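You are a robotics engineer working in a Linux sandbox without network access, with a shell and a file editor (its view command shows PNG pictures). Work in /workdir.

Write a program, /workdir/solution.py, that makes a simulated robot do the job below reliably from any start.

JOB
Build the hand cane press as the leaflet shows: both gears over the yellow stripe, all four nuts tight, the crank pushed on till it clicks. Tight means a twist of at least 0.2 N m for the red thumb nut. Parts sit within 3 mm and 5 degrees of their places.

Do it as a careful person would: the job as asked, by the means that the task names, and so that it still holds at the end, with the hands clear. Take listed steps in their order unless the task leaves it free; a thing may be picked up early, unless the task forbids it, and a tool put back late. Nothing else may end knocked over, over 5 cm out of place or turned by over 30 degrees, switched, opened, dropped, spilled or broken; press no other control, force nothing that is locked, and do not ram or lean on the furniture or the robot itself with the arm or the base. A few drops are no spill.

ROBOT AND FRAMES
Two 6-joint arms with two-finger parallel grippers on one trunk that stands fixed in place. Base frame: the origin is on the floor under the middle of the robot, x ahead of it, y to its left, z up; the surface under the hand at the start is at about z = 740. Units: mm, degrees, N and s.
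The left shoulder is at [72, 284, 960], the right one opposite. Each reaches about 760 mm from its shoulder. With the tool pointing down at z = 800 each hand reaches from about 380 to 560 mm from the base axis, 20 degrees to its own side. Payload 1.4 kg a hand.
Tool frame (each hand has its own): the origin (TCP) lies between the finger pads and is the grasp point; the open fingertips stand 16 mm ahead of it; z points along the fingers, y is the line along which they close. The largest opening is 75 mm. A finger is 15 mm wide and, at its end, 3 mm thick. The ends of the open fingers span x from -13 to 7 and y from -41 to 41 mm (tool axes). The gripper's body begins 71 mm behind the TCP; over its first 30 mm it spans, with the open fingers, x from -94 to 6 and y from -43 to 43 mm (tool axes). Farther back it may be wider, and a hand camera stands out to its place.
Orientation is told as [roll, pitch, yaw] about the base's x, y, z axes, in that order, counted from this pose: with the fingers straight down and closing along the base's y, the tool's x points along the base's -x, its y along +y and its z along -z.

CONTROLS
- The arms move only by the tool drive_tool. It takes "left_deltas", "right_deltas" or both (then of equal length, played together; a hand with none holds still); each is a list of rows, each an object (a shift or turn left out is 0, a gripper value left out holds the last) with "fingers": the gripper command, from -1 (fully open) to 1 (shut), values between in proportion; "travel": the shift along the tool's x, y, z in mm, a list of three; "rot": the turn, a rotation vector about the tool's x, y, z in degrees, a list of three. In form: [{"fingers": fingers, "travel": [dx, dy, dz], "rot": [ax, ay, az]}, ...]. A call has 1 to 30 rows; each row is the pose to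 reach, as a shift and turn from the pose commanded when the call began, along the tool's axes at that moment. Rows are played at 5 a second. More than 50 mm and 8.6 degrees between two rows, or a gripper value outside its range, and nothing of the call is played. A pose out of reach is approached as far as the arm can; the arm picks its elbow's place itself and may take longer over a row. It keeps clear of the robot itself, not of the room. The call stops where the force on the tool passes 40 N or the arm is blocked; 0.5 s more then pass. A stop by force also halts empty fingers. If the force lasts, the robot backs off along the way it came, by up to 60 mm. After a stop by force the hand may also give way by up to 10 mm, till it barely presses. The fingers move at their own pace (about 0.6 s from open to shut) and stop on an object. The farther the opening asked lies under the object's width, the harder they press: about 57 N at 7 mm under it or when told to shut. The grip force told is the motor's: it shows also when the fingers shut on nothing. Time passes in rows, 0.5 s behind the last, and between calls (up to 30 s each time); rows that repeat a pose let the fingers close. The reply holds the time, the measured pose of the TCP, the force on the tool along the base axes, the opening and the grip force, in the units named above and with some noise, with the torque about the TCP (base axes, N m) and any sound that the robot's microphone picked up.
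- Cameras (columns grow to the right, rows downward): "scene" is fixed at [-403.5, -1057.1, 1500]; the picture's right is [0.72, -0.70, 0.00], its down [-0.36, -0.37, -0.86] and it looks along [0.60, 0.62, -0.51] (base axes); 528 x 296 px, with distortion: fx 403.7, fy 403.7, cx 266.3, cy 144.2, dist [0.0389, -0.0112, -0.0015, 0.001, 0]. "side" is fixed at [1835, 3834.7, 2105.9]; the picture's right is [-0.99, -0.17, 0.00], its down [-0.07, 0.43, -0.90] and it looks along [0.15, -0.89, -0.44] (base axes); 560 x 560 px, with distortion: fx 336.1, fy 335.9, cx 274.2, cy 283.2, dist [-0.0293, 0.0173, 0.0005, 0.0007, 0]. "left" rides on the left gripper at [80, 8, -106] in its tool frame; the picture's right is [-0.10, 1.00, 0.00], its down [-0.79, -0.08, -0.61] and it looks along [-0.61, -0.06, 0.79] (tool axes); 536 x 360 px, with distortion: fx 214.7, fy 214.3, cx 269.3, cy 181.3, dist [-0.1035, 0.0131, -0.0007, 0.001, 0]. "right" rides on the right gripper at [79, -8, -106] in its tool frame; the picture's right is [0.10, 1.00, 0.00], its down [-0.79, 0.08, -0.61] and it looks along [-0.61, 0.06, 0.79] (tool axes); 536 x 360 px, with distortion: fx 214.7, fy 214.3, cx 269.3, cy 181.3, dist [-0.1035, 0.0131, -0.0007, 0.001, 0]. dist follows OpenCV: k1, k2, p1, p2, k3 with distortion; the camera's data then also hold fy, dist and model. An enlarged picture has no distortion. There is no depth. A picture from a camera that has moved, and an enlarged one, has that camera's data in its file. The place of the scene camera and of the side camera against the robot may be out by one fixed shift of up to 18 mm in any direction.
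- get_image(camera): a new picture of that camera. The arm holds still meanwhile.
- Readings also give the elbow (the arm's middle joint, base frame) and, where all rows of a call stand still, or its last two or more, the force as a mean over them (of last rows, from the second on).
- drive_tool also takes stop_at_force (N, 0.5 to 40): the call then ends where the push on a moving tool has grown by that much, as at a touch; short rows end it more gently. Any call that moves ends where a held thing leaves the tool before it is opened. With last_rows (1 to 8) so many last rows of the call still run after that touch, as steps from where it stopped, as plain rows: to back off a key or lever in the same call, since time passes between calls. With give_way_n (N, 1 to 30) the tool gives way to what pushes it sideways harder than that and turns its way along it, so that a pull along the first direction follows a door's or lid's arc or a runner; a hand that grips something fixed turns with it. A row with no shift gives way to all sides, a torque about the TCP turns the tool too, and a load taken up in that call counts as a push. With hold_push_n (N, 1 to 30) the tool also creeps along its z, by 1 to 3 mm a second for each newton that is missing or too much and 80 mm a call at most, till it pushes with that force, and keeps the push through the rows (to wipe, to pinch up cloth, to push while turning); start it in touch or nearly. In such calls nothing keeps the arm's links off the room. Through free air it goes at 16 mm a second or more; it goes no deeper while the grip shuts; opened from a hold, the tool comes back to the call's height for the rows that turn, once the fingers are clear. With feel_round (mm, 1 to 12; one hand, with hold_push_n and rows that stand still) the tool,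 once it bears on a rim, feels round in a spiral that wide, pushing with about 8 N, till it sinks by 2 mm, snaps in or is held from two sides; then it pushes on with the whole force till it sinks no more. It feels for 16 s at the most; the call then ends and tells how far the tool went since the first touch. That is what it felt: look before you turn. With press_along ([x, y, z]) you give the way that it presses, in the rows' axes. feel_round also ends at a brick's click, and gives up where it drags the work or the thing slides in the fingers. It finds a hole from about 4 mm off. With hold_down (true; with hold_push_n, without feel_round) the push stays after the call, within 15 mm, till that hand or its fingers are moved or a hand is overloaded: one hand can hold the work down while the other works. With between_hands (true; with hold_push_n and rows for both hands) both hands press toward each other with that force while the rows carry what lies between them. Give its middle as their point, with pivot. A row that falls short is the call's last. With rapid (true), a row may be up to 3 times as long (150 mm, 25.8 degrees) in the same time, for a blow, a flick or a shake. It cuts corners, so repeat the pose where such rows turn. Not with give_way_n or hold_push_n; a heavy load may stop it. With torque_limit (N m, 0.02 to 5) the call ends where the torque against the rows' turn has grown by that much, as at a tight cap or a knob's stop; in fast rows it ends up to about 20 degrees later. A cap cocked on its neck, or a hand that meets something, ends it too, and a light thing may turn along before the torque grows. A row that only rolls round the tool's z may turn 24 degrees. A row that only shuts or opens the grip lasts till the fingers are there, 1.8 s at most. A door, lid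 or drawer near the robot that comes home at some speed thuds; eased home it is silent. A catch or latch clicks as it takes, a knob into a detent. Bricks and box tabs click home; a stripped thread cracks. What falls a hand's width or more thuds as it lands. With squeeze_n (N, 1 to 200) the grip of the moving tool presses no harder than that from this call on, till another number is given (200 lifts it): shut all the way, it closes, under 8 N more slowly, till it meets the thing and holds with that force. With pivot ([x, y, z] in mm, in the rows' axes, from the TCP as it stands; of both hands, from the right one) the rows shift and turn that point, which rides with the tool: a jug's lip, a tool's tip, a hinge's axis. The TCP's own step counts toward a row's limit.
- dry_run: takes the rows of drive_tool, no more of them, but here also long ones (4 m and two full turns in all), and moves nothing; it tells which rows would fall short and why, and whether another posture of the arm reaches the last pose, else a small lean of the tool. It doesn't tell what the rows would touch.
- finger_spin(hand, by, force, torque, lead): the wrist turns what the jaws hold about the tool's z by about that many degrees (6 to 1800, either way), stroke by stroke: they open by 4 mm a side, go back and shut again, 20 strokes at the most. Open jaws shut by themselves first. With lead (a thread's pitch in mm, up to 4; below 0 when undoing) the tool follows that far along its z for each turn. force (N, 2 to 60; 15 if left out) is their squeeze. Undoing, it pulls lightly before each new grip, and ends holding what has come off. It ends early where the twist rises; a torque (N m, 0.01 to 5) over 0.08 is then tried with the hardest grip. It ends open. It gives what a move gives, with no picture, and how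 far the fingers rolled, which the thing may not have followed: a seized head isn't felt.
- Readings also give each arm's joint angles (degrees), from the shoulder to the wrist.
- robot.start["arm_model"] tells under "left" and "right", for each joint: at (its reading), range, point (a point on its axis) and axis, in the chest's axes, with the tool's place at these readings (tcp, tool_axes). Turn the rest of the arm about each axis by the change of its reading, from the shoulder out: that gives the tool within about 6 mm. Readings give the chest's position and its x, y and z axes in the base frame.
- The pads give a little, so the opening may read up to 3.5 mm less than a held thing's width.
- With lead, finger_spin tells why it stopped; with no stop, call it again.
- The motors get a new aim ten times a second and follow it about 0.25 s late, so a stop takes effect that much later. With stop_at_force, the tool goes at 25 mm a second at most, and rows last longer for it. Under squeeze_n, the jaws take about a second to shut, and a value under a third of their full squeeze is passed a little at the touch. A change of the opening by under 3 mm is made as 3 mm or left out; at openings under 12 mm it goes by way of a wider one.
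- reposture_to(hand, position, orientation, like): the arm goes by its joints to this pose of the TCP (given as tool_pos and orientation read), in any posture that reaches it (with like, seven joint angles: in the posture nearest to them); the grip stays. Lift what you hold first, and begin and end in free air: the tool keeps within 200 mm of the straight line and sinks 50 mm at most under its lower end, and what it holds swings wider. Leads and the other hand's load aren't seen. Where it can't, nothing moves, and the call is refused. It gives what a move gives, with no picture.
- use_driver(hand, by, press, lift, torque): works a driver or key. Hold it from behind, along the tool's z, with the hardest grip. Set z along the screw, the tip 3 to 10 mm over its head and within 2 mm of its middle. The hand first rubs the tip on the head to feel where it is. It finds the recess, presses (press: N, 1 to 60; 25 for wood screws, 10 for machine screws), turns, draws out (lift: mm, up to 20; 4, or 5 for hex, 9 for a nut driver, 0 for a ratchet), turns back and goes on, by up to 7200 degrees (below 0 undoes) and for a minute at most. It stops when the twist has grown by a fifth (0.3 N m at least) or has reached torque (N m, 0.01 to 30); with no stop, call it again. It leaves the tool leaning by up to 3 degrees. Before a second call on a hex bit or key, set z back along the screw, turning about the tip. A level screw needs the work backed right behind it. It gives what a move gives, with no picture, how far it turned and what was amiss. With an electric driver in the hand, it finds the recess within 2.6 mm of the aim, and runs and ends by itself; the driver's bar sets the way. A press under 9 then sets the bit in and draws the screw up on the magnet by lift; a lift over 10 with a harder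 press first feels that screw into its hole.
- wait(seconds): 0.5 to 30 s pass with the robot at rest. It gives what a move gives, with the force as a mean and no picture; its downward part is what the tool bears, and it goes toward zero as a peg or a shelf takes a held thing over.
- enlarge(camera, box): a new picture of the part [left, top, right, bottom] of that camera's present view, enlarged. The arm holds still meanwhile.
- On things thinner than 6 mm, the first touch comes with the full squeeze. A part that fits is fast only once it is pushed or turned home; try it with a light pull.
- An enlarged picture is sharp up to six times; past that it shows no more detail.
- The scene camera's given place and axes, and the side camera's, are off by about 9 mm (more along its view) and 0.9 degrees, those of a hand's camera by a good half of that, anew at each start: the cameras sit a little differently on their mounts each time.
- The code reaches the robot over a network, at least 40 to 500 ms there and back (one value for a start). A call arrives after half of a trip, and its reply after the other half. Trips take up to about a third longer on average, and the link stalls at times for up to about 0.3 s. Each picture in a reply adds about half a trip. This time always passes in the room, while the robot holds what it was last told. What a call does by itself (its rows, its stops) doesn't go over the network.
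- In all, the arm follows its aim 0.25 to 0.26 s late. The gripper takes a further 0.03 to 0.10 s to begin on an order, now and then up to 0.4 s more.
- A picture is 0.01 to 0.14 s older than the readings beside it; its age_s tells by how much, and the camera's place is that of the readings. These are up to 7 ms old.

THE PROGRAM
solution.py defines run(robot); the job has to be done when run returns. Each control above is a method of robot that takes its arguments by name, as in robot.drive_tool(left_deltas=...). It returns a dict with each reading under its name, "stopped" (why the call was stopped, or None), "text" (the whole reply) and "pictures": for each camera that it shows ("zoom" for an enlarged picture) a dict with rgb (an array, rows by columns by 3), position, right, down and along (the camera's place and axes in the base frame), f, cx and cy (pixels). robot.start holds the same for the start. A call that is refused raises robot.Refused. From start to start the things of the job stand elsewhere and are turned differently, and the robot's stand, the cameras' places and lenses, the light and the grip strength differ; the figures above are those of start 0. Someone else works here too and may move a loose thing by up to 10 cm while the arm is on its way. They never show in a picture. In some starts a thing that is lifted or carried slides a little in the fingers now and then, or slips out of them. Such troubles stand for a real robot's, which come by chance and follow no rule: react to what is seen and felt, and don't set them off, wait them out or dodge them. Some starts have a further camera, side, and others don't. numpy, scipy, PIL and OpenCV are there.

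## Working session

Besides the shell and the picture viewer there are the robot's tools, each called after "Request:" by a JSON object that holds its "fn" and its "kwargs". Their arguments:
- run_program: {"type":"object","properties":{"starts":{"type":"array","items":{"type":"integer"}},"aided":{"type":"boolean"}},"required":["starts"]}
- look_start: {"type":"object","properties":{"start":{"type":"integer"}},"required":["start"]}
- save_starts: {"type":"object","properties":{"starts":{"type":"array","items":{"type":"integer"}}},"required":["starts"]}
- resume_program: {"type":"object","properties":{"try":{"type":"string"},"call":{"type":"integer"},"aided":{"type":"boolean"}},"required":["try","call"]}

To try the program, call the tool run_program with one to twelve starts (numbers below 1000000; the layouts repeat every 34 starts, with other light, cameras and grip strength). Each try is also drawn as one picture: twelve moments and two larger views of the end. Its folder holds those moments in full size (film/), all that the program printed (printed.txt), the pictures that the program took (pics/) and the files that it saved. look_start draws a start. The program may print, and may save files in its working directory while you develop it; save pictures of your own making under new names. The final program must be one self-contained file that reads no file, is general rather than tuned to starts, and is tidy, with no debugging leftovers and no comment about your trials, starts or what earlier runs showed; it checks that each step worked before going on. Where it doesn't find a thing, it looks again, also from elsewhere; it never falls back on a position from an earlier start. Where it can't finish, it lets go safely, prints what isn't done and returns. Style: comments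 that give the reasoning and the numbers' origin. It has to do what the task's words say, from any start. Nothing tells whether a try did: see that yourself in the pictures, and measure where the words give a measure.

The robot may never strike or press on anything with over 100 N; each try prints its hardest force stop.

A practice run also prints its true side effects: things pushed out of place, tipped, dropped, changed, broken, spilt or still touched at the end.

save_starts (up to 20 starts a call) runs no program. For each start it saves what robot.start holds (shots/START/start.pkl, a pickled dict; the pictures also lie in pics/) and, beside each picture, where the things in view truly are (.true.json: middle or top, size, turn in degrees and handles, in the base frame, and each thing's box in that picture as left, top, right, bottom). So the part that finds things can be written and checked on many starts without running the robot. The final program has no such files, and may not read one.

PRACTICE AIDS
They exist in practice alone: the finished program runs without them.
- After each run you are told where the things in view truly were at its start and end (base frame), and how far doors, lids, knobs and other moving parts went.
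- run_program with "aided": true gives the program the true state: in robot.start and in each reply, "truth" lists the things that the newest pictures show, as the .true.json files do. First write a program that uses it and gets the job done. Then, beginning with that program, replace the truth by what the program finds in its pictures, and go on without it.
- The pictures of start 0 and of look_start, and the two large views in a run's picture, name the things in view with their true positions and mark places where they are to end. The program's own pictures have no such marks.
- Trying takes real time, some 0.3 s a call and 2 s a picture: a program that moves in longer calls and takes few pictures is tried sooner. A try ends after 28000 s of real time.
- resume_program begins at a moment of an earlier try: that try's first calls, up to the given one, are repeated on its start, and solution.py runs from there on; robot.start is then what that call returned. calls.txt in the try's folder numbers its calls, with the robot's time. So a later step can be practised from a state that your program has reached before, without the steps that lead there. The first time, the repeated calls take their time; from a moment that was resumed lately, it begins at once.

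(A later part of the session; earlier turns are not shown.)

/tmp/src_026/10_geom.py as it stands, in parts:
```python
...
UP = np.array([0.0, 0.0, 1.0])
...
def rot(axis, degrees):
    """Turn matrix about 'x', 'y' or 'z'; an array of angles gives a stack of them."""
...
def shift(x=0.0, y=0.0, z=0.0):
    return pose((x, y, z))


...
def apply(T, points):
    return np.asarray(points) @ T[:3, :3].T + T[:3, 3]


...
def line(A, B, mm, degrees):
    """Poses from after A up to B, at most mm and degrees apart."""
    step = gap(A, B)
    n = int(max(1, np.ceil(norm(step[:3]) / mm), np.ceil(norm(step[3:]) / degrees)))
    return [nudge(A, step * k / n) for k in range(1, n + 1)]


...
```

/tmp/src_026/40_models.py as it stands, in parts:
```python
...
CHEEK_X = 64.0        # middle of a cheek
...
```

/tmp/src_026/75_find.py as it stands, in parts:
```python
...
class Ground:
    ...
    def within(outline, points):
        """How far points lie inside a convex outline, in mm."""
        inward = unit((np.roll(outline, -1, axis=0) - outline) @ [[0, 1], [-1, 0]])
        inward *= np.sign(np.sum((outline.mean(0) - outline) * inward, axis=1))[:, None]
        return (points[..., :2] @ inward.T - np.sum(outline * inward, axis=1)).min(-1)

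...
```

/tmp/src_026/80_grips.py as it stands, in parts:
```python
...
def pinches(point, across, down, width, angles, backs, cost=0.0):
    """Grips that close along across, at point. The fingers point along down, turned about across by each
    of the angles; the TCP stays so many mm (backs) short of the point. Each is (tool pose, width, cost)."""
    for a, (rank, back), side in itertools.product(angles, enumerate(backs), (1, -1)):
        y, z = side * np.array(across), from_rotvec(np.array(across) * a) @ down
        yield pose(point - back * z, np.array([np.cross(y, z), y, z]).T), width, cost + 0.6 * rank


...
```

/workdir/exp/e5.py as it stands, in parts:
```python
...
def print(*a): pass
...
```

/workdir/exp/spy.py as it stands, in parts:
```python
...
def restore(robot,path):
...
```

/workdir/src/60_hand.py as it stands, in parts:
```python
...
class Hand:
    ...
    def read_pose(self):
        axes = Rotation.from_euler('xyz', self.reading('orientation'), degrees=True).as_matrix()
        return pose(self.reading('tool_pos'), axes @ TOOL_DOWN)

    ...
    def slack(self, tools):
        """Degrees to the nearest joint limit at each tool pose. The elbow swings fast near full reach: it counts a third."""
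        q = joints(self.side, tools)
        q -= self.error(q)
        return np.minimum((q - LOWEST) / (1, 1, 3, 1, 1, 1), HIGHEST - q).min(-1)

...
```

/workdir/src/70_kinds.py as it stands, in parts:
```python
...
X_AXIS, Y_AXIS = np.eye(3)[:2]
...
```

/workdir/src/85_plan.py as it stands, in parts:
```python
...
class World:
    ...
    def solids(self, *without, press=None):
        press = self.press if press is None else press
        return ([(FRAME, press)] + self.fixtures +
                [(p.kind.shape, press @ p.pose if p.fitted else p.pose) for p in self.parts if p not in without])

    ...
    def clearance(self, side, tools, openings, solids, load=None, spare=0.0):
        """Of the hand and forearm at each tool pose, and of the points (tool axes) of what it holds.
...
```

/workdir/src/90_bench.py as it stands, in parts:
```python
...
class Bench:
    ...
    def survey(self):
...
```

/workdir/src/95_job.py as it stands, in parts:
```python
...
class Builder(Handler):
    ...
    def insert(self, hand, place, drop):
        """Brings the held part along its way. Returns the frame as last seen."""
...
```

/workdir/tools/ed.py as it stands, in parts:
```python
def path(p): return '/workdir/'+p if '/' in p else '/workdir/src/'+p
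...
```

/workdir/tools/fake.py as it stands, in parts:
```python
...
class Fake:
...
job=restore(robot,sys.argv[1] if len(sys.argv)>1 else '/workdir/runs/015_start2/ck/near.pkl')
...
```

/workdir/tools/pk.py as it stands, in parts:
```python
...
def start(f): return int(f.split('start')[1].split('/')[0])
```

```bash
cd /workdir && cat src/80_grips.py src/30_kin.py src/70_kinds.py; cat tools/plan_all.py tools/fake.py; cat /tmp/p1.txt | head -40
```

```text
# ----------------------------------------------------------------------------
# The room that a hand takes up, the grips on each kind of part, and the parts' places
# ----------------------------------------------------------------------------
PLAY = 5.0        # room between each open finger and the part
AMPLE = 8.0       # more clearance than this makes no difference


def hand_samples():
    """Points on one finger, and on the rest of the hand, each with the margin it needs as a fourth column."""
    tip = prism('z', [16], [(-6, 0), (6, 0), (6, 3), (-6, 3)])      # the fingertips stand 16 mm ahead of the TCP
    first, *others = finger_pieces(0)
    end, root = Shape([np.vstack([tip, first]), others[0]], pitch=4), Shape(others[1:], pitch=9)
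    finger = [np.vstack([s.points[s.sharp], s.skin]) for s in (end, root)]
    finger = np.vstack([np.c_[p, np.full(len(p), margin)] for p, margin in zip(finger, (0.5, 1.5))])
    body = Shape([box((-91, 4), (-40, 40), (-98, -70))], pitch=9)
    rack = box(np.linspace(-91, 3, 12), np.linspace(-36, 36, 9), [-69])      # close enough together to meet a stud
    rest = [(np.vstack([body.points, body.skin, rack]), 5), (lathe('z', [(z, 22) for z in range(-110, -200, -15)], (-44, 0), 10), 12),
            (np.linspace((-20, 0, -124), (80, 0, -116), 12), 8), ([(86, y, -114) for y in (-8, 8)], 14)]      # wrist, camera
    return finger, np.vstack([np.c_[p, np.full(len(p), margin)] for p, margin in rest])


FINGER_SAMPLES, BODY_SAMPLES = hand_samples()
HAND_SAMPLES = np.vstack([FINGER_SAMPLES, FINGER_SAMPLES * (1, -1, 1, 1), BODY_SAMPLES]).astype(np.float32)
HAND_OPENS = np.repeat(np.float32([0.5, -0.5, 0]), [len(FINGER_SAMPLES), len(FINGER_SAMPLES), len(BODY_SAMPLES)])
# A few of its outermost points, for a quick test against the table.
HAND_CORNERS = np.insert(np.vstack([prism('y', (-5, 5), [(7, 17), (-7, 17), (-15.5, 4), (96, -114)]),
                                    box((-96, 8), (-44, 44), (-102, -66))]), 3, 1, axis=1)


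def hand_points(tools, openings):
    tools = np.asarray(tools, np.float32)
    points = HAND_SAMPLES[:, :3] @ tools[:, :3, :3].transpose(0, 2, 1) + tools[:, None, :3, 3]
    return points + (np.float32(openings).reshape(-1, 1) * HAND_OPENS)[..., None] * tools[:, None, :3, 1]


def room(points, margins, solids):
    """For each row of points, the least distance to the solids less the points' margins, at most AMPLE."""
    out = np.full(len(points), AMPLE)
    reach = AMPLE + margins
    for shape, T in solids:
        corners = apply(T, shape.probes)
        rows, columns = np.nonzero(points[..., 2] - reach < corners[:, 2].max())
        near = points[rows, columns]
        for k in (0, 1):
            keep = np.abs(near[:, k] - corners[:, k].mean()) < np.ptp(corners[:, k]) / 2 + reach[columns]
            rows, columns, near = rows[keep], columns[keep], near[keep]
        for i in range(0, len(rows), 20000):
            part = slice(i, i + 20000)
            np.minimum.at(out, rows[part], shape.distance(apply(inv(T), near[part])) - margins[columns[part]])
    return out


def pinches(point, across, down, width, angles, backs, cost=0.0):
    """Grips that close along across, at point. The fingers point along down, turned about across by each
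    of the angles; the TCP stays so many mm (backs) short of the point. Each is (tool pose, width, cost)."""
    for a, (rank, back), side in itertools.product(angles, enumerate(backs), (1, -1)):
        y, z = side * np.array(across), from_rotvec(np.array(across) * a) @ down
        yield pose(point - back * z, np.array([np.cross(y, z), y, z]).T), width, cost + 0.6 * rank


def give_grips(kind, *families):
    """Keeps the grips that differ and in which only the pads touch the part. kind.grips[i, j] is grip i on twin j."""
    tools, widths, costs = [np.array(a) for a in zip(*itertools.chain(*families))]
    free = room(hand_points(tools, widths + 4), HAND_SAMPLES[:, 3], [(kind.shape, np.eye(4))]) > 0
    kept = []
    for i in np.flatnonzero(free):
        if not kept or np.abs((kind.twins @ tools[i])[:, None] - tools[kept]).max((2, 3)).min() > 0.01:
            kept.append(i)
    kind.grips, kind.widths, kind.grip_costs = kind.twins @ tools[kept][:, None], widths[kept], costs[kept]


def block_grips(half):
    """Across the faces, as it goes between the posts; or across a flange, to stand it up.

    To tip it over, the hand leans one way for taking it and the other way for setting it down; with
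    its body toward the table, it can lean by little more than 35 degrees.
    """
    return (pinches((0, 0, half - 10), X_AXIS, -UP, 25, range(-180, 180, 10), (2, 6, 10, 14)),
            pinches((10.6, 0, half - 13.8), Y_AXIS, -X_AXIS, 40, range(-105, 106, 15), (0, 4), 2),
            *[pinches((9, 0, z), Y_AXIS, -X_AXIS, 40, np.arange(-65, 66, 5), (4, 8), 3) for z in (half - 6, 6 - half)])


def roller_grips():
    """Across the body. The gear draws the centre of weight some 10 mm its way."""
    return [pinches((x, 0, 0), Y_AXIS, -UP, 49, range(-50, 51, 10), (2,), ((x + 10) / 25) ** 2) for x in range(-40, 41, 10)]


for block, half in ((BRASS, 13.8), (WHITE, 26.8), (BLACK, 12.8)):
    give_grips(block, *block_grips(half))
for roller in ROLLERS:
    give_grips(roller, *roller_grips())
give_grips(NUT, pinches((0, 0, 3), Y_AXIS, -UP, 26, range(-180, 180, 10), (6, 8)))
give_grips(BRIDGE, *[pinches((0, y, 3), X_AXIS, -UP, 22, range(-70, 71, 10), (6, 8.5, 11), y / 10) for y in (0, 15)])
give_grips(FEED, pinches((0, 0, 3), X_AXIS, -UP, 48, range(-70, 71, 10), (5, 7.5)),
           pinches((21, 0, 0), Y_AXIS, -UP, 31, range(-180, 180, 15), (3, 6), 2))
give_grips(PAN, *[pinches((x, 0, 2), Y_AXIS, -UP, 56, range(-50, 51, 10), (5, 8), (x / 35) ** 2) for x in range(0, 45, 4)])
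give_grips(STRAINER, pinches((0, 0, 7), X_AXIS, -UP, 40, range(-60, 61, 10), (8.5, 11)),
           pinches((0, 0, 7), Y_AXIS, -UP, 3, range(-50, 51, 10), (8.5, 11), 1))
give_grips(CRANK, *[pinches((x, 0, 0), rot('x', a) @ Y_AXIS, -X_AXIS, 25, range(-120, 121, 15), [back], x / 3 - 5)
                    for a in range(0, 180, 30) for x, back in ((15, 4), (18, 6), (19, 9))],
           pinches((12, 0, 0), X_AXIS, -UP, 24, range(-150, 151, 15), (3, 6), 3),
           *[pinches((36, 0, -73), a, -X_AXIS, 20, range(-135, 136, 15), (5, 8), 4) for a in (Y_AXIS, UP)])


class Place:
    """Where a part belongs, in press axes. way: the offsets from there along which it comes in, the farthest
    first; the hand looks and corrects at those listed in stations. drop: how far it may slide down by itself.
    lean: by how many degrees it is tipped about x at each offset, and spin: by how many for good."""

    def __init__(self, kind, where, way, stations, drop=0.0, lean=(), spin=0):
        self.kind, self.pose, self.stations, self.drop = kind, pose(where, rot('x', spin)), stations, drop
        self.way = [pose(np.add(where, offset), rot('x', spin + a)) for offset, a in itertools.zip_longest(way, lean, fillvalue=0)]
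        self.part, self.done = None, False


def from_above(kind, where, mouths, drop=0.0):
    """mouths: the heights of its underside at which to look; it starts clear of the studs."""
    foot = where[2] + kind.lowest(np.eye(3))
    return Place(kind, where, [(0, 0, z - foot) for z in (STUD_TOP + 22, *mouths)], range(1, len(mouths) + 1), drop)


def leaflet():
    """The leaflet's steps in their order, each a list of places. The heights stack up from the parts' sizes."""
    sides, mouth = (CHEEK_X, -CHEEK_X), POST_TOP + 6
    return [[Place(PAN, (0, 0, FLOOR_TOP + 13.6), [(0, -85, 156), (0, 0, 152), (0, 0, 75), (0, 0, 14)], [1, 2], 3, (12, 12))],
            [from_above(STRAINER, (0, 0, FLOOR_TOP + 14), (mouth + 4, FLOOR_TOP + 35, FLOOR_TOP + 8), 3)],
            [from_above(BRASS, (x, 0, WALL_TOP + 15), (mouth,), 60) for x in sides],
            [from_above(SHORT, (0, 0, WALL_TOP + 29.5), (mouth, WALL_TOP + 32), 3)],
            [from_above(WHITE, (x, 0, WALL_TOP + 56), (mouth,), 30) for x in sides],
            [from_above(LONG, (0, 0, WALL_TOP + 83), (mouth, WALL_TOP + 86), 3)],
            [from_above(BLACK, (x, 0, WALL_TOP + 96), (mouth,), 22) for x in sides],
            [from_above(BRIDGE, (x, 0, POST_TOP + 7.5), (STUD_TOP + 5,), 3) for x in sides],
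            [from_above(NUT, (x, y, POST_TOP + 22), (STUD_TOP + 4,)) for y in (STUD_Y, -STUD_Y) for x in sides],
            [Place(FEED, (0, PIN_Y, PIER_TOP + 12.5), [(0, -35, 110), (0, -35, 30), (0, -2, 23)], [2], 3)],
            # The roller turns, so one of these will do for the crank; best with its arm hanging down.
            [Place(CRANK, (86, 0, WALL_TOP + 83), [(45, 0, 40), (45, 0, 0), (23, 0, 0)], [2], spin=a) for a in range(-90, 121, 30)]]


# ----------------------------------------------------------------------------
# Arm kinematics. Lengths and ranges are those of robot.start['arm_model'].
# Joints: shoulder yaw, shoulder pitch, elbow, wrist pitch, wrist yaw, roll.
# ----------------------------------------------------------------------------
SIDES = {'left': 1, 'right': -1}
SHOULDER_Z = 960.0
UPPER_ARM, FOREARM, FOREARM_BEND = 264.0, np.hypot(245, 60), np.arctan2(60, 245)
WRIST, HAND, TCP_OFF_AXIS = 74.0, 166.3, 44.1
TOOL_AXES = np.array([[0, 0, 1.0], [0, 1, 0], [-1, 0, 0]])
TOOL_DOWN = np.diag([-1.0, 1, -1])
# The elbow is straight at 14 degrees; swung in by over 80 degrees, an arm meets the other one.
LOWEST = np.array([-80.0, -60, 20, -88, -88, -118])
HIGHEST = np.array([80.0, 110, 168, 88, 88, 118])


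def shoulder(side):
    return np.array([60.0, 300.0 * side, SHOULDER_Z])


def wrist_point(q):
    """Reach and height of the wrist's pitch joint, from the shoulder's pitch joint."""
    a = np.radians(q[..., 1])
    b = a + np.radians(q[..., 2]) - FOREARM_BEND
    return UPPER_ARM * np.sin(a) + FOREARM * np.sin(b), UPPER_ARM * np.cos(a) + FOREARM * np.cos(b)


def two_links(reach, height):
    """Shoulder pitch and elbow for a wrist point; out of reach the arm is straight."""
    cosine = (reach ** 2 + height ** 2 - UPPER_ARM ** 2 - FOREARM ** 2) / (2 * UPPER_ARM * FOREARM)
    e = np.arccos(np.clip(cosine, -1, 1))
    a = np.arctan2(reach, height) - np.arctan2(FOREARM * np.sin(e), UPPER_ARM + FOREARM * np.cos(e))
    return np.degrees(a), np.degrees(e + FOREARM_BEND)


def forward(side, q):
    """Tool pose for joint angles; takes stacks too."""
    q = np.asarray(q, float)
    pitch = q[..., 1] + q[..., 2] + q[..., 3] - 90
    reach, height = wrist_point(q)
    reach, height = reach + 20 + WRIST * np.cos(np.radians(pitch)), height - WRIST * np.sin(np.radians(pitch))
    yaw = rot('z', q[..., 0])
    R = yaw @ rot('y', pitch) @ rot('z', -q[..., 4]) @ rot('x', q[..., 5]) @ TOOL_AXES
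    T = np.zeros(q.shape[:-1] + (4, 4))
    T[..., :3, :3], T[..., 3, 3] = R, 1
    T[..., :3, 3] = (shoulder(side) + yaw[..., 0] * reach[..., None] + UP * height[..., None]
                     + HAND * R[..., 2] + TCP_OFF_AXIS * R[..., 0])
    return T


def joints(side, T):
    """Joint angles for a tool pose; takes stacks too. See Hand.slack for whether they can be had."""
    R = T[..., :3, :3]
    w = T[..., :3, 3] - HAND * R[..., 2] - TCP_OFF_AXIS * R[..., 0] - shoulder(side)
    yaw = np.degrees(np.arctan2(w[..., 1], w[..., 0]))
    R = rot('z', -yaw) @ R
    swing = -np.degrees(np.arcsin(np.clip(R[..., 1, 2], -1, 1)))
    pitch = np.arctan2(-R[..., 2, 2], R[..., 0, 2])
    a, e = two_links(norm(w[..., :2]) - 20 - WRIST * np.cos(pitch), w[..., 2] + WRIST * np.sin(pitch))
    pitch = np.degrees(pitch)
    M = rot('z', swing) @ rot('y', -pitch) @ R @ TOOL_AXES.T
    return np.stack([yaw, a, e, pitch - a - e + 90, swing, np.degrees(np.arctan2(M[..., 2, 1], M[..., 1, 1]))], -1)


def sag(q):
    """How far the arm's weight bends the three pitch joints beyond their readings, in degrees.

    Each bends in step with the levers of what hangs on it; the rates come from sightings of a fixed thing.
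    """
    elbow, wrist = UPPER_ARM * np.sin(np.radians(q[..., 1])), wrist_point(q)[0]
    pitch = np.radians(q[..., 1] + q[..., 2] + q[..., 3] - 90)
    hand = (WRIST + 56 * np.cos(np.radians(q[..., 4]))) * np.cos(pitch)
    bend = np.zeros_like(q)
    bend[..., 1], bend[..., 2] = (elbow + 2 * wrist + hand) / 1800, (2 * (wrist - elbow) + hand) / 1400
    bend[..., 3] = hand / 280
    return bend


def levers(side, q, point):
    """How many mm a point (tool axes) moves along x, y and z for each degree of each joint: 6 rows."""
    T = forward(side, q + np.vstack([np.zeros(6), 0.1 * np.eye(6)]))
    places = T[:, :3, :3] @ point + T[:, :3, 3]
    return (places[1:] - places[0]) / 0.1


def raised(q, height):
    """The posture with the wrist at least this high above the shoulder, drawn in if it must be."""
    reach, now = wrist_point(q)
    if height <= now:
        return q
    out = q.copy()
    out[1:3] = two_links(min(reach, np.sqrt(495 ** 2 - height ** 2)), height)
    out[3] = np.clip(q[1:4].sum() - out[1:3].sum(), -80, 80)
    return out


# ----------------------------------------------------------------------------
# The kinds of part: how they look, how they may lie, and how to hold them
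# ----------------------------------------------------------------------------
X_AXIS, Y_AXIS = np.eye(3)[:2]
HALF_TURN = [np.eye(4), turn('z', 180)]
ANY_SIDE_UP = HALF_TURN + [turn('x', 180), turn('y', 180)]


def all_round(axis):
    return [turn(axis, a) for a in range(0, 360, 15)]


class Kind:
    """weight: in N. sure: a likeness that only a true fit reaches. twins: the turns that leave the part as it was.
    ups: its directions that point up when it rests flat."""

    def __init__(self, name, count, weight, shape, colour, sure, twins, ups, leans=True):
        self.name, self.count, self.weight, self.shape, self.colour = name, count, weight, shape, colour
        self.sure, self.twins, self.leans = sure, np.array(twins), leans
        self.rests = [least_turn(np.array(up) + 1e-6, UP) for up in ups]
        self.flat = self.distinct([rot('z', a) @ R for R in self.rests for a in range(0, 360, 6)], 4)
        self.tilted = None

    def distinct(self, turns, degrees):
        """Thins out a list of turns, so that no two, twins counted, lie closer than so many degrees."""
        kept = turns[0][None]
        for R in turns[1:]:
            traces = (R @ self.twins[:, :3, :3]).reshape(-1, 9) @ kept.reshape(-1, 9).T
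            if traces.max() < 1 + 2 * np.cos(np.radians(degrees + 7.5 * (len(self.twins) > 4))):
                kept = np.concatenate([kept, R[None]])
        return kept

    def any_way(self):
        """Turns that cover all the ways in which it might lean."""
        if self.tilted is None:
            slim = self.shape.radius > 45      # a long part leans by little, but its heading matters more
            leans = [rot('x', a) @ rot('y', b) for a in (-16, 0, 16) for b in (-8, 0, 8)]
            turns = ([R @ lean for R in self.flat for lean in leans] if slim else
                     list(Rotation.random(3000, random_state=0).as_matrix()))
            self.tilted = self.distinct(turns, 6 if slim else 15)
        return self.tilted

    def lowest(self, R):
        """The height of its lowest point above its origin, for a turn or a stack of them."""
        return (R[..., 2, :] @ self.shape.corners.T).min(-1)


PAN = Kind('pan', 1, 0.6, pan_shape(), 'grey', 0.73, HALF_TURN, [UP, Y_AXIS])
STRAINER = Kind('strainer', 1, 0.5, strainer_shape(), 'grey', 0.74, HALF_TURN, [UP], False)
BRASS = Kind('brass block', 2, 1.7, block_shape(13.8, 1, 0), 'brass', 0.68, HALF_TURN, [UP, -UP, X_AXIS, Y_AXIS])
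WHITE = Kind('white block', 2, 0.5, block_shape(26.8, 1, 1), 'white', 0.69, ANY_SIDE_UP, [UP, X_AXIS, Y_AXIS])
BLACK = Kind('black block', 2, 0.3, block_shape(12.8, 0, 1), 'dark', 0.72, HALF_TURN, [UP, -UP, X_AXIS, Y_AXIS])
SHORT = Kind('short roller', 1, 5.0, roller_shape(78), 'grey or dark', 0.6, all_round('x'), [UP], False)
LONG = Kind('long roller', 1, 5.3, roller_shape(103), 'grey or dark', 0.6, all_round('x'), [UP], False)
BRIDGE = Kind('bridge', 2, 0.7, bridge_shape(), 'grey', 0.74, ANY_SIDE_UP, [UP, X_AXIS], False)
NUT = Kind('nut', 4, 0.2, nut_shape(), 'red', 0.72, all_round('z'), [UP, -UP, X_AXIS])
FEED = Kind('feed plate', 1, 0.3, feed_shape(), 'yellow', 0.62, HALF_TURN, [UP, -UP, Y_AXIS])
CRANK = Kind('crank', 1, 1.0, crank_shape(), 'green or red', 0.58, [np.eye(4)], [X_AXIS, Y_AXIS, -Y_AXIS])
# How many to look for, the plainest to see first. Both rollers are sought as short ones and told apart later.
SOUGHT = {kind: kind.count + (kind is SHORT) for kind in (FEED, CRANK, NUT, BRASS, SHORT, PAN, STRAINER, WHITE, BRIDGE, BLACK)}
ROLLERS, BLOCKS, PLATES = (SHORT, LONG), (BRASS, WHITE, BLACK), (PAN, STRAINER, BRIDGE, FEED)
FRAME = frame_shape()


# whole job with a perfect robot, from each layout's survey
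import sys; sys.path.insert(0,'/workdir/tools')
src=open('/workdir/tools/fake.py').read(); exec(src[:src.index('F=Fake()')])
Fake.reposture_to=lambda s,**k:s.reply()
Builder.view_frame=lambda *a:True
Builder.check_place=lambda *a:None
def survey_of(n): return sorted(glob.glob(f'/workdir/runs/02[4-8]_start{n}/ck/survey.pkl'))[-1]
EV=[]
def wrap(cls,name,after):
    f=getattr(cls,name)
    def g(s,*a,**k):
        r=f(s,*a,**k); after(s,r,*a); return r
    setattr(cls,name,g)
wrap(Handler,'put_down',lambda s,r,h,T:EV.append(f'put{h.name[0]}{T[:2,3].round().astype(int).tolist()}'.replace(' ','')))
_pc=World.pick_costs; LAST={}
def taken(s,r,part,side,onward):
    if r is None: EV.append('miss')
    elif LAST['c']>13: EV.append(f"c{LAST['c']:.0f}")
def pc(s,side,part,later=None,without=None):
    r=_pc(s,side,part,later,without)
    if later is not None: LAST['c']=(r[0]+later[:,None]).min()
    return r
World.pick_costs=pc
wrap(Handler,'take',taken)
wrap(Handler,'search',lambda s,r,p:EV.append('search'))
Bench.note_parts=lambda s,p:[]
def screw(s,place):
    w=s.world
    o=max([(w.strokes(side,place,next(pinches((0,0,3),Y_AXIS,-UP,26,[t],[9]))[0]).max(),t) for side in s.hands for t in range(-40,41,5)],key=lambda o:min(o[0],200)-abs(o[1]))
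    if o[0]<150 or abs(o[1])>10: EV.append(f'stroke{o[0]}/{o[1]}')
Builder.screw_down=screw
for n in sys.argv[1:]:
    F=Fake(); job=restore(Spy(F),survey_of(n)); t=time.process_time()
    for h in job.hands.values(): F.T[h.name]=h.read_pose(); h.bias[:]=0
    out=[]
    def note(name):
        if EV: out.append(f"{name}({' '.join(EV)})"); EV.clear()
    job.attempt(job.draw_near,job.end_costs); note('near')
    for step in job.steps:
        for m in range(step[0].kind.count):
            try: job.attempt(job.fit_one,step)
            except Unfinished as e:
                EV.append('FAIL '+str(e)[:12])
                pl=[p for p in step if not p.part][0]; pl.part=Part(pl.kind,pl.pose); pl.part.fitted=pl.done=True; job.world.parts.append(pl.part)
            if step[0].kind is CRANK: EV.append(str([round(rotvec(p.pose[:3,:3])[0]) for p in step if p.part]))
            note(step[0].kind.name.split()[0])
    print(n,job.world.press[:2,3].round(),*out,f'T{F.t:.0f} cpu{time.process_time()-t:.0f}',flush=True)
# logic smoke test with a perfect robot and stubbed vision
import sys; sys.path.insert(0,'/workdir/tools')
from off import *
offline(globals())
def look2(s,*a,**k):
    p=_look(s,*a,**k); p.fits={}; p.n=0; return p
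Hand.look=look2
def fit(picture,shape,T,*a,**k): return T,0.8,None
def likeness(*a,**k): return 0.8,1.0
outline_likeness=likeness
def best_fit(p,k,starts,*a,**kk): return 0.9,1.0,starts[0].copy()
Hand.touches=lambda *a: True
def guesses(picture,shape,colour,poses,*a,**k): return [poses[0].copy()]
class Fake:
    start=None; Refused=KeyError; turned=0
    def __init__(s): s.T={}; s.open={'left':75.,'right':75.}; s.t=0; s.rows=0
    def reply(s,stopped=None,text=''):
        r=dict(stopped=stopped,text=text,time=s.t)
        for n,T in s.T.items():
            r.update({n+'_tool_pos':T[:3,3],n+'_orientation':Rotation.from_matrix(T[:3,:3]@TOOL_DOWN).as_euler('xyz',degrees=True),n+'_opening':s.open[n],n+'_contact_force':np.zeros(3),n+'_ft_torque':np.array([0,0,.5*(np.random.rand()<.3)]),n+'_finger_force':0.,n+'_joint angles':np.zeros(7)})
        return r
    def drive_tool(s,**k):
        stopped=None
        for h in JOB[0].hands.values():
            rows=k.get(h.name+'_deltas')
            if not rows: continue
            assert len(rows)<=30; last=np.eye(4); m=3 if k.get('rapid') else 1
            for r in rows:
                D=pose(r.get('travel',(0,0,0)),from_rotvec(r.get('rot',(0,0,0)))); g=gap(last,D); assert norm(g[:3])<50*m and norm(g[3:])<8.6*m,g; last=D
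                if 'fingers' in r: s.open[h.name]=(1-r['fingers'])*37.5 or WIDTH[0]
            s.T[h.name]=h.command@last; s.t+=len(rows)*.2+.5
            if k.get('torque_limit'):
                s.turned+=1
                if s.turned%16 in(14,15,0): stopped='torque'
        return s.reply(stopped,'heard: click' if np.random.rand()<0.3 and STATE.get('where')=='push_on' else '')
    def enlarge(s,camera,box):
        h=[h for h in JOB[0].hands.values() if h.name==camera][0]; C=s.T[camera]@h.told_mount; r=s.reply()
        r['pictures']={'zoom':dict(rgb=np.zeros((36,54,3),np.uint8),position=C[:3,3],right=C[:3,0],down=C[:3,1],along=C[:3,2],f=10,cx=27,cy=18)}; return r
    def wait(s,seconds): return s.reply()
WIDTH=[25.]
_sq=World.pick_costs
def pc(s,side,part,*a,**k):
    c=_sq(s,side,part,*a,**k); return c
_g=Hand.grip
def g(s,o,*a,**k):
    f=sys._getframe(1).f_locals
    if o==0 and 'kind' in f and 'i' in f: WIDTH[0]=float(f['kind'].widths[f['i']])
    elif o==0: WIDTH[0]=25.
    _g(s,o,*a,**k)
Hand.grip=g
F=Fake(); robot=Spy(F)
job=restore(robot,sys.argv[1] if len(sys.argv)>1 else '/workdir/runs/015_start2/ck/near.pkl')
for h in job.hands.values(): F.T[h.name]=h.read_pose()
for p in job.world.parts:
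    if p.kind is BRIDGE and len(sys.argv)<2: p.pose=pose((666,p.pose[1,3],755),rot('z',90))
_s=Builder.sight; N=[0]
def sight(s,hand,press,*a):
    N[0]+=1
    if N[0] in (3,17,40): raise Mishap('test')
    return _s(s,hand,press,*a)
Builder.sight=sight
for n,step in enumerate(job.steps):
    for m in range(step[0].kind.count):
        job.attempt(job.fit_one,step); print(n,m,STATE['calls'],round(F.t),round(time.process_time()),end=' | ',flush=True)
job.stand_clear(); print(job.left_to_do())
import resource; print("RSS",resource.getrusage(resource.RUSAGE_SELF).ru_maxrss/1e3)
1 [618.  33.] pan(FAIL neither hand) brass(putr[408,5]) white(putr[408,5]) bridge(c13 putr[423,5]) nut(stroke65/-40) nut(putr[393,5] stroke90/-40) nut(c18 stroke0/0) nut(putr[393,5] c15 stroke0/0) feed(putl[423,5] putl[423,5] putl[423,5] putl[423,5] putl[423,5] putl[423,5] putl[423,5] putl[423,5] putl[423,5] putl[423,5] FAIL no feed plat) crank([0]) T987 cpu22
2 [611.  87.] pan(FAIL neither hand) black(putr[400,-2]) bridge(putr[415,12]) nut(c14 stroke110/-40) nut(c16 stroke65/-40) nut(c19 stroke50/-40) nut(putr[400,-2] c17 stroke0/0) feed(putl[415,27] putr[460,-153] putr[460,-153] putr[460,-153] putr[460,-153] putr[460,-153] putr[460,-153] putr[460,-153] putr[460,-153] putr[460,-153] FAIL no feed plat) crank(c15 putr[395,-1] [0]) T940 cpu25
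3 [602. 132.] near(putl[467,282]) pan(FAIL neither hand) white(miss c15) white(putr[407,72]) black(miss) black(c14) bridge(putr[422,57]) bridge(c21) nut(stroke130/-40) nut(stroke95/-40) nut(putr[422,-18] c15 stroke70/-40) nut(putr[422,-18] c15 stroke0/0) feed(putl[422,72] putl[422,72] putl[422,72] putl[422,72] putl[422,72] putl[422,72] putl[422,72] putl[422,72] putl[422,72] putl[422,72] FAIL no feed plat) crank(putr[438,-99] [0]) T985 cpu25
4 [427.  30.] near(putl[412,450]) bridge(c16) nut(stroke150/-25) nut(putr[414,-135] stroke160/-20) crank(putr[422,-152] [90]) T786 cpu21
5 [431.  45.] near(putr[589,-376]) pan(search FAIL no pan could) white(putr[530,-136]) nut(stroke150/-40) nut(c20 putr[425,-210] putr[425,-120]) feed(c18) crank([0]) T824 cpu26
6 [600. 117.] pan(FAIL neither hand) brass(putr[393,47]) white(putr[393,47]) black(putr[395,17]) bridge(putr[409,33]) bridge(putr[409,33]) nut(stroke130/-40) nut(putr[395,2] stroke85/-40) nut(c16 stroke75/-40) nut(putr[427,-41] c15 stroke0/0) crank(c19 putr[463,-54] putr[387,19] [0]) T935 cpu22
7 [429.  23.] nut(stroke155/-30) nut(putr[396,-142] stroke165/-15) crank(c15 [90]) T724 cpu18
8 [614.  40.] pan(FAIL neither hand) white(putr[404,11]) bridge(c28 putr[419,-4]) nut(stroke60/-40) nut(putr[404,-4] stroke100/-40) nut(c19 stroke0/0) nut(putr[404,-4] c14 stroke0/0) feed(putl[419,-4] putl[419,-4] putl[419,-4] putl[419,-4] putl[419,-4] putl[419,-4] putl[419,-4] putl[419,-4] putl[419,-4] putl[419,-4] FAIL no feed plat) crank(c18 putr[451,-167] c14 [120]) T959 cpu20
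9 [428.  51.] near(c15 putl[435,216]) pan(search FAIL no pan could) white(putr[604,9]) nut(stroke140/-30) crank([60]) T763 cpu26
10 [427.  77.] bridge(c17) nut(stroke155/-15) nut(stroke145/-40) nut(c13) crank(c18 putr[374,-130] [90]) T755 cpu18
11 [429. 191.] feed(putl[362,-53]) crank([0]) T679 cpu17
12 [429.   1.] near(putl[338,418]) nut(stroke150/-25) nut(stroke155/-15) crank(c14 [90]) T744 cpu20
13 [430.  43.] bridge(c24) nut(stroke150/-40) nut(putr[405,-122] stroke160/-15) crank([0]) T749 cpu18
14 [620.  -2.] pan(FAIL neither hand) strainer(putl[425,-5] putr[425,-5] putr[425,-5] putr[425,-5] putr[425,-5] putr[425,-5] putr[425,-5] putr[425,-5] putr[425,-5] putr[425,-5] FAIL no strainer ) brass(putr[472,-94]) white(putr[472,-94]) black(putr[503,-184]) bridge(putr[533,-198]) nut(stroke80/-40) nut(stroke75/-40) nut(c18 stroke0/0) nut(putr[394,100] c15 stroke0/0) feed(putl[524,462] putl[524,462] putl[524,462] putl[524,462] putl[524,462] putl[524,462] putl[524,462] putl[524,462] putl[524,462] putl[524,462] FAIL no feed plat) crank(putr[439,-225] [0]) T1084 cpu23
15 [652.  -1.] near(putl[424,433]) pan(FAIL neither hand) strainer(putl[457,-2] putr[457,-62] putr[457,-62] putr[457,-62] putr[457,-62] putr[457,-62] putr[457,-62] putr[457,-62] putr[457,-62] putr[457,-62] FAIL no strainer ) brass(putr[441,88]) white(putr[456,88]) long(c17) bridge(c30 putr[486,73]) nut(c17 stroke0/0) nut(putr[441,73] c14 stroke0/0) nut(putr[441,73] c22 stroke0/0) nut(putr[441,73] c22 stroke0/0) feed(putl[486,73] putl[486,73] putl[486,73] putl[486,73] putl[486,73] putl[486,73] putl[486,73] putl[486,73] putl[486,73] putl[486,73] FAIL no feed plat) crank(c27 [90]) T1128 cpu30
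16 [431. 103.] brass(putl[593,212]) nut(stroke150/-30) nut(putr[406,-78]) crank([120]) T761 cpu20
17 [619. -23.] near(putl[530,263]) pan(FAIL neither hand) strainer(putl[424,-7]) brass(putl[409,-7]) brass(putr[409,-7]) white(putr[409,-7]) black(putr[409,-7]) bridge(putr[424,-7]) nut(stroke85/-40) nut(c18 stroke0/0) nut(c18 stroke65/-40) nut(putr[394,-7] c17 stroke0/0) feed(putl[424,-7] putl[424,-7] putl[424,-7] putl[424,-7] putl[424,-7] putl[424,-7] putl[424,-7] putl[424,-7] putl[424,-7] putl[424,-7] FAIL no feed plat) crank(putr[440,-253] putr[434,-255] [0]) T1110 cpu29
```

```bash
cd /workdir && sed -n 18,72p src/95_job.py; diff /tmp/src_026/92_handle.py src/92_handle.py | sed -n '/draw_near/,$p' | head -60; cat tools/off.py
```

```text
        places = [place for step in self.steps for place in step if place.kind is kind and place.part is None]
        return {side: np.min([self.world.place_costs(side, place, self.world.press if press is None else press)[0]
                              for place in places], axis=0) for side in self.hands}

    def fetch(self, places):
        """Gets a part into a hand, in a grip that suits one of the places.

        Returns the hand, that place and how far above it the hand must let go.
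        """
        world, kind = self.world, places[0].kind
        plans = {side: np.array([world.place_costs(side, place, world.press) for place in places]) for side in self.hands}
        ends = {side: plan[:, 0].min(0) for side, plan in plans.items()}
        if min(cost.min() for cost in ends.values()) == np.inf:
            raise Unfinished(f'neither hand can reach the place of the {kind.name}')
        for _ in range(10):
            loose = [p for p in world.parts if p.kind is kind and not p.fitted]
            if not loose:
                if not self.note_parts(self.tour()) and not self.note_parts(self.tour(25, 260)):
                    break
                continue
            later = {side: ends[side].min(1) + kind.grip_costs for side in ends}
            direct = {(p, side): (world.pick_costs(side, p, later[side])[0].min(1) + later[side]).min() for p in loose for side in ends}
            part, side = min(direct, key=direct.get)
            # A second grip after a stop on the way is better than one poor grip.
            if direct[part, side] > 15 and any(self.move(p, ends, worth=direct[part, side] - 2) for p in loose):
                continue
            if direct[part, side] < np.inf:
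                grip = self.take(part, side, ends[side])
                if grip:
                    costs, drops = plans[side][:, :, grip[0], grip[1]].T
                    return self.hands[side], places[costs.argmin()], drops[costs.argmin()]
            elif not any(self.unblock(p, self.end_costs) for p in loose):
                world.parts.remove(part)      # it may have been mistaken
                self.search(part.middle)
        raise Unfinished(f'no {kind.name} could be taken up')

    def sight(self, hand, press, mm=5):
        """Where the frame is seen from here, which is all that counts. It is expected within so many mm."""
        picture = hand.look(apply(press, FRAME.corners), 5)
        if hand.part:
            picture.screens.append((hand.part.kind.shape, hand.tool @ hand.held, 1.5))
            if picture.shows(apply(press, FRAME.points[FRAME.sharp][::10])).mean() < 0.05:
                return press      # a roller may hide it all
        T, score = self.fit_frame(picture, press, mm, (14, 9, 6, 4, 3))
        if score < self.FRAME_MET:
            turned = np.array([press @ turn('z', a) for a in range(-24, 25, 4)])
            for start in guesses(picture, FRAME, 'green', turned, 0.5, 3, 0.04):
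                other, rival = self.fit_frame(picture, self.fit_frame(picture, start, 20, (24, 16, 10))[0], 5, (9, 6, 4, 3))
                if rival > score + 0.04:
                    T, score = other, rival
        moved = gap(self.world.press, T)
        if score < 0.42 or norm(moved[:2]) > 25 or abs(moved[5]) > 6:
            self.frame_moved = True
            raise Mishap('the frame is not where it was')
        return T
<     def draw_near(self, ends):
---
>     def draw_near(self, ends, within=15):
189c195
<         ways = np.arange(0, 181, 5)
---
>         ways = np.arange(0, 261, 5)
192a199,200
>         if norm(gap(world.press, goal)[:3]) < within:
>             return
194c202
<             blocking = [p for p in world.parts if way and not p.fitted
---
>             blocking = [p for p in world.parts if not p.fitted
199,200d206
<             if norm(gap(world.press, goal)[:3]) < 15:
<                 break
202a209,210
>             if norm(gap(world.press, goal)[:3]) < within:
>                 break
# offline: load sources + spy's restore
import sys; sys.path.insert(0,'/workdir/tools')
from dev import *
def offline(g):
    load_src('99',g); os.makedirs('/tmp/off',exist_ok=True); os.chdir('/tmp/off'); exec(open('/workdir/exp/spy.py').read(),g)
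```

```bash
cd /workdir && cat > /tmp/dbg_drag.py <<'E'
import sys; sys.path.insert(0,'/workdir/tools')
src=open('/workdir/tools/fake.py').read(); exec(src[:src.index('F=Fake()')])
def survey_of(n): return sorted(glob.glob(f'/workdir/runs/02[4-8]_start{n}/ck/survey.pkl'))[-1]
for n in sys.argv[1:]:
    F=Fake(); job=restore(Spy(F),survey_of(n))
    for h in job.hands.values(): F.T[h.name]=h.read_pose(); h.bias[:]=0
    world,bench=job.world,job.stands[0]
    ways = np.arange(0, 261, 5)
    middles = apply(bench, ways[:, None] * -Y_AXIS)
    way = ways[(middles[:, 0] > 427) & (world.ground.within(world.ground.table, middles) > 70)].max(initial=0)
    goal=bench @ shift(y=-way); start=world.press
    print(n,start[:2,3].round(),round(np.degrees(np.arctan2(start[1,0],start[0,0]))),way,goal[:2,3].round())
    for splay in (12,18,15,25):
      stands = np.array([start, *line(start, goal, 30, 5)])
      for hand in job.hands.values():
        across = rot('z', -hand.side * splay) @ X_AXIS
        options = np.array([T for T, _, _ in pinches((-hand.side * CHEEK_X, -60, 62), across, -UP, 15, range(20, 71, 5), [0])])
        tools = stands[:, None] @ options
        sl=hand.slack(tools); cl=world.clearance(hand.side, tools[0], 42, world.solids())
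        k=np.flatnonzero(sl.min(0)>-10)
        print('  ',splay,hand.name,[(20+5*(i//2),int(sl[0,i]),int(sl[-1,i]),int(cl[i])) for i in k])
E
python3 /tmp/dbg_drag.py 1 2 14 15 2>&1 | cut -c1-260 | head -40
```

```text
1 [618.  33.] -91 190 [428.  35.]
   12 left [(np.int64(20), 11, 32, -10), (np.int64(25), 15, 34, -8), (np.int64(30), 18, 35, -5), (np.int64(35), 21, 35, -5), (np.int64(40), 23, 30, -3), (np.int64(45), 25, 25, 5), (np.int64(50), 27, 21, 8), (np.int64(55), 29, 17, 8), (np.int64(60), 31, 13, 8),
   12 right [(np.int64(20), 2, 28, -11), (np.int64(25), 9, 30, -8), (np.int64(30), 13, 31, -5), (np.int64(35), 17, 32, -5), (np.int64(40), 20, 31, -3), (np.int64(45), 22, 30, 5), (np.int64(50), 24, 28, 8), (np.int64(55), 26, 27, 8), (np.int64(60), 27, 26, 8), 
   18 left [(np.int64(20), 11, 32, -11), (np.int64(25), 15, 34, -9), (np.int64(30), 18, 36, -7), (np.int64(35), 21, 34, -8), (np.int64(40), 23, 29, -5), (np.int64(45), 26, 24, 4), (np.int64(50), 28, 19, 6), (np.int64(55), 29, 15, 6), (np.int64(60), 31, 12, 6),
   18 right [(np.int64(20), 2, 28, -11), (np.int64(25), 10, 30, -9), (np.int64(30), 14, 32, -7), (np.int64(35), 17, 33, -8), (np.int64(40), 20, 32, -5), (np.int64(45), 22, 31, 4), (np.int64(50), 25, 30, 6), (np.int64(55), 26, 27, 6), (np.int64(60), 28, 24, 6),
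   15 left [(np.int64(20), 11, 32, -11), (np.int64(25), 15, 34, -9), (np.int64(30), 18, 36, -7), (np.int64(35), 21, 34, -7), (np.int64(40), 23, 29, -4), (np.int64(45), 26, 24, 4), (np.int64(50), 27, 20, 8), (np.int64(55), 29, 16, 7), (np.int64(60), 31, 12, 7),
   15 right [(np.int64(20), 2, 28, -11), (np.int64(25), 9, 30, -9), (np.int64(30), 14, 32, -7), (np.int64(35), 17, 33, -7), (np.int64(40), 20, 32, -4), (np.int64(45), 22, 30, 4), (np.int64(50), 24, 29, 8), (np.int64(55), 26, 28, 7), (np.int64(60), 28, 25, 7), 
   25 left [(np.int64(20), 11, 32, -10), (np.int64(25), 15, 34, -9), (np.int64(30), 18, 36, -4), (np.int64(35), 21, 33, -6), (np.int64(40), 23, 28, -4), (np.int64(45), 26, 23, 3), (np.int64(50), 28, 18, 4), (np.int64(55), 29, 14, 4), (np.int64(60), 31, 10, 4),
   25 right [(np.int64(20), 3, 28, -10), (np.int64(25), 10, 30, -9), (np.int64(30), 14, 32, -4), (np.int64(35), 17, 34, -4), (np.int64(40), 20, 33, -4), (np.int64(45), 23, 33, 3), (np.int64(50), 25, 29, 4), (np.int64(55), 27, 25, 4), (np.int64(60), 28, 22, 4),
2 [611.  87.] -90 180 [431.  87.]
   12 left [(np.int64(20), 15, 34, -10), (np.int64(25), 18, 36, -8), (np.int64(30), 21, 34, -5), (np.int64(35), 24, 28, -5), (np.int64(40), 26, 23, -3), (np.int64(45), 28, 19, 5), (np.int64(50), 30, 14, 8), (np.int64(55), 31, 10, 8), (np.int64(60), 33, 7, 8), 
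   12 right [(np.int64(20), -1, 23, -11), (np.int64(25), 0, 25, -8), (np.int64(30), 8, 27, -5), (np.int64(35), 13, 28, -5), (np.int64(40), 16, 27, -3), (np.int64(45), 19, 26, 5), (np.int64(50), 21, 25, 8), (np.int64(55), 23, 23, 8), (np.int64(60), 24, 22, 8), 
   18 left [(np.int64(20), 15, 34, -11), (np.int64(25), 18, 36, -9), (np.int64(30), 21, 33, -7), (np.int64(35), 24, 28, -8), (np.int64(40), 26, 23, -5), (np.int64(45), 28, 18, 4), (np.int64(50), 30, 13, 6), (np.int64(55), 31, 9, 6), (np.int64(60), 33, 6, 6), (
   18 right [(np.int64(20), -1, 24, -11), (np.int64(25), 1, 26, -9), (np.int64(30), 9, 28, -7), (np.int64(35), 13, 29, -8), (np.int64(40), 16, 28, -5), (np.int64(45), 19, 27, 4), (np.int64(50), 21, 26, 6), (np.int64(55), 23, 25, 6), (np.int64(60), 25, 24, 6), 
   15 left [(np.int64(20), 15, 34, -11), (np.int64(25), 18, 36, -9), (np.int64(30), 21, 33, -7), (np.int64(35), 24, 28, -7), (np.int64(40), 26, 23, -4), (np.int64(45), 28, 18, 4), (np.int64(50), 30, 14, 8), (np.int64(55), 31, 10, 7), (np.int64(60), 33, 6, 7), 
   15 right [(np.int64(20), -1, 23, -11), (np.int64(25), 0, 25, -9), (np.int64(30), 9, 27, -7), (np.int64(35), 13, 29, -7), (np.int64(40), 16, 28, -4), (np.int64(45), 19, 26, 4), (np.int64(50), 21, 25, 8), (np.int64(55), 23, 24, 7), (np.int64(60), 25, 23, 7), 
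   25 left [(np.int64(20), 15, 34, -10), (np.int64(25), 18, 36, -9), (np.int64(30), 21, 33, -4), (np.int64(35), 24, 28, -6), (np.int64(40), 26, 23, -4), (np.int64(45), 28, 18, 3), (np.int64(50), 30, 13, 4), (np.int64(55), 31, 9, 4), (np.int64(60), 33, 5, 4), (
   25 right [(np.int64(20), -1, 24, -10), (np.int64(25), 2, 26, -9), (np.int64(30), 9, 28, -4), (np.int64(35), 14, 30, -4), (np.int64(40), 17, 29, -4), (np.int64(45), 20, 28, 3), (np.int64(50), 22, 27, 4), (np.int64(55), 24, 27, 4), (np.int64(60), 26, 26, 4), 
14 [620.  -2.] -89 190 [430.  -5.]
   12 left [(np.int64(20), 7, 29, -10), (np.int64(25), 12, 31, -8), (np.int64(30), 15, 33, -5), (np.int64(35), 18, 35, -5), (np.int64(40), 21, 35, -3), (np.int64(45), 23, 33, 5), (np.int64(50), 25, 29, 8), (np.int64(55), 27, 25, 8), (np.int64(60), 29, 21, 8), 
   12 right [(np.int64(20), 7, 30, -11), (np.int64(25), 12, 32, -8), (np.int64(30), 16, 34, -5), (np.int64(35), 19, 35, -5), (np.int64(40), 21, 35, -3), (np.int64(45), 24, 30, 5), (np.int64(50), 26, 26, 8), (np.int64(55), 28, 22, 8), (np.int64(60), 29, 19, 8),
   18 left [(np.int64(20), 7, 30, -11), (np.int64(25), 12, 31, -9), (np.int64(30), 16, 33, -7), (np.int64(35), 19, 35, -8), (np.int64(40), 21, 36, -5), (np.int64(45), 24, 31, 4), (np.int64(50), 26, 27, 6), (np.int64(55), 28, 23, 6), (np.int64(60), 29, 19, 6), 
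   18 right [(np.int64(20), 7, 30, -11), (np.int64(25), 12, 32, -9), (np.int64(30), 16, 34, -7), (np.int64(35), 19, 36, -8), (np.int64(40), 22, 34, -5), (np.int64(45), 24, 29, 4), (np.int64(50), 26, 24, 6), (np.int64(55), 28, 20, 6), (np.int64(60), 29, 17, 6),
   15 left [(np.int64(20), 7, 29, -11), (np.int64(25), 12, 31, -9), (np.int64(30), 16, 33, -7), (np.int64(35), 19, 35, -7), (np.int64(40), 21, 36, -4), (np.int64(45), 24, 32, 4), (np.int64(50), 26, 28, 8), (np.int64(55), 27, 24, 7), (np.int64(60), 29, 20, 7), 
   15 right [(np.int64(20), 7, 30, -11), (np.int64(25), 12, 32, -9), (np.int64(30), 16, 34, -7), (np.int64(35), 19, 36, -7), (np.int64(40), 22, 34, -4), (np.int64(45), 24, 29, 4), (np.int64(50), 26, 25, 8), (np.int64(55), 28, 21, 7), (np.int64(60), 29, 18, 7),
   25 left [(np.int64(20), 7, 30, -10), (np.int64(25), 12, 32, -9), (np.int64(30), 16, 34, -4), (np.int64(35), 19, 35, -6), (np.int64(40), 22, 35, -4), (np.int64(45), 24, 30, 3), (np.int64(50), 26, 25, 4), (np.int64(55), 28, 21, 4), (np.int64(60), 29, 17, 4), 
   25 right [(np.int64(20), 7, 30, -10), (np.int64(25), 12, 32, -9), (np.int64(30), 16, 34, -4), (np.int64(35), 19, 36, -4), (np.int64(40), 22, 32, -4), (np.int64(45), 24, 27, 3), (np.int64(50), 26, 23, 4), (np.int64(55), 28, 19, 4), (np.int64(60), 29, 15, 4),
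15 [652.  -1.] -90 195 [457.  -2.]
   12 left [(np.int64(20), -2, 27, -10), (np.int64(25), 4, 29, -8), (np.int64(30), 10, 31, -5), (np.int64(35), 14, 33, -5), (np.int64(40), 17, 34, -3), (np.int64(45), 20, 36, 5), (np.int64(50), 22, 34, 8), (np.int64(55), 24, 30, 8), (np.int64(60), 25, 26, 8), 
   12 right [(np.int64(20), -1, 28, -11), (np.int64(25), 5, 30, -8), (np.int64(30), 11, 32, -5), (np.int64(35), 14, 34, -5), (np.int64(40), 18, 35, -3), (np.int64(45), 20, 35, 5), (np.int64(50), 23, 31, 8), (np.int64(55), 24, 27, 8), (np.int64(60), 26, 23, 8),
   18 left [(np.int64(20), -2, 27, -11), (np.int64(25), 4, 29, -9), (np.int64(30), 10, 31, -7), (np.int64(35), 14, 33, -8), (np.int64(40), 17, 35, -5), (np.int64(45), 20, 36, 4), (np.int64(50), 22, 32, 6), (np.int64(55), 24, 28, 6), (np.int64(60), 26, 24, 6), 
   18 right [(np.int64(20), -1, 28, -11), (np.int64(25), 5, 30, -9), (np.int64(30), 11, 32, -7), (np.int64(35), 15, 34, -8), (np.int64(40), 18, 36, -5), (np.int64(45), 21, 34, 4), (np.int64(50), 23, 29, 6), (np.int64(55), 25, 25, 6), (np.int64(60), 26, 22, 5),
   15 left [(np.int64(20), -2, 27, -11), (np.int64(25), 4, 29, -9), (np.int64(30), 10, 31, -7), (np.int64(35), 14, 33, -7), (np.int64(40), 17, 35, -4), (np.int64(45), 20, 36, 4), (np.int64(50), 22, 33, 8), (np.int64(55), 24, 29, 7), (np.int64(60), 26, 25, 7), 
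   15 right [(np.int64(20), -1, 28, -11), (np.int64(25), 5, 30, -9), (np.int64(30), 11, 32, -7), (np.int64(35), 15, 34, -7), (np.int64(40), 18, 35, -4), (np.int64(45), 20, 35, 4), (np.int64(50), 23, 30, 8), (np.int64(55), 25, 26, 7), (np.int64(60), 26, 22, 7),
   25 left [(np.int64(20), -2, 27, -10), (np.int64(25), 5, 29, -9), (np.int64(30), 10, 31, -4), (np.int64(35), 14, 33, -6), (np.int64(40), 17, 35, -4), (np.int64(45), 20, 35, 3), (np.int64(50), 22, 31, 4), (np.int64(55), 24, 26, 4), (np.int64(60), 26, 23, 4), 
   25 right [(np.int64(20), -1, 28, -10), (np.int64(25), 5, 30, -9), (np.int64(30), 11, 32, -4), (np.int64(35), 15, 34, -4), (np.int64(40), 18, 36, -4), (np.int64(45), 21, 33, 3), (np.int64(50), 23, 28, 4), (np.int64(55), 25, 24, 4), (np.int64(60), 26, 20, 1),
```

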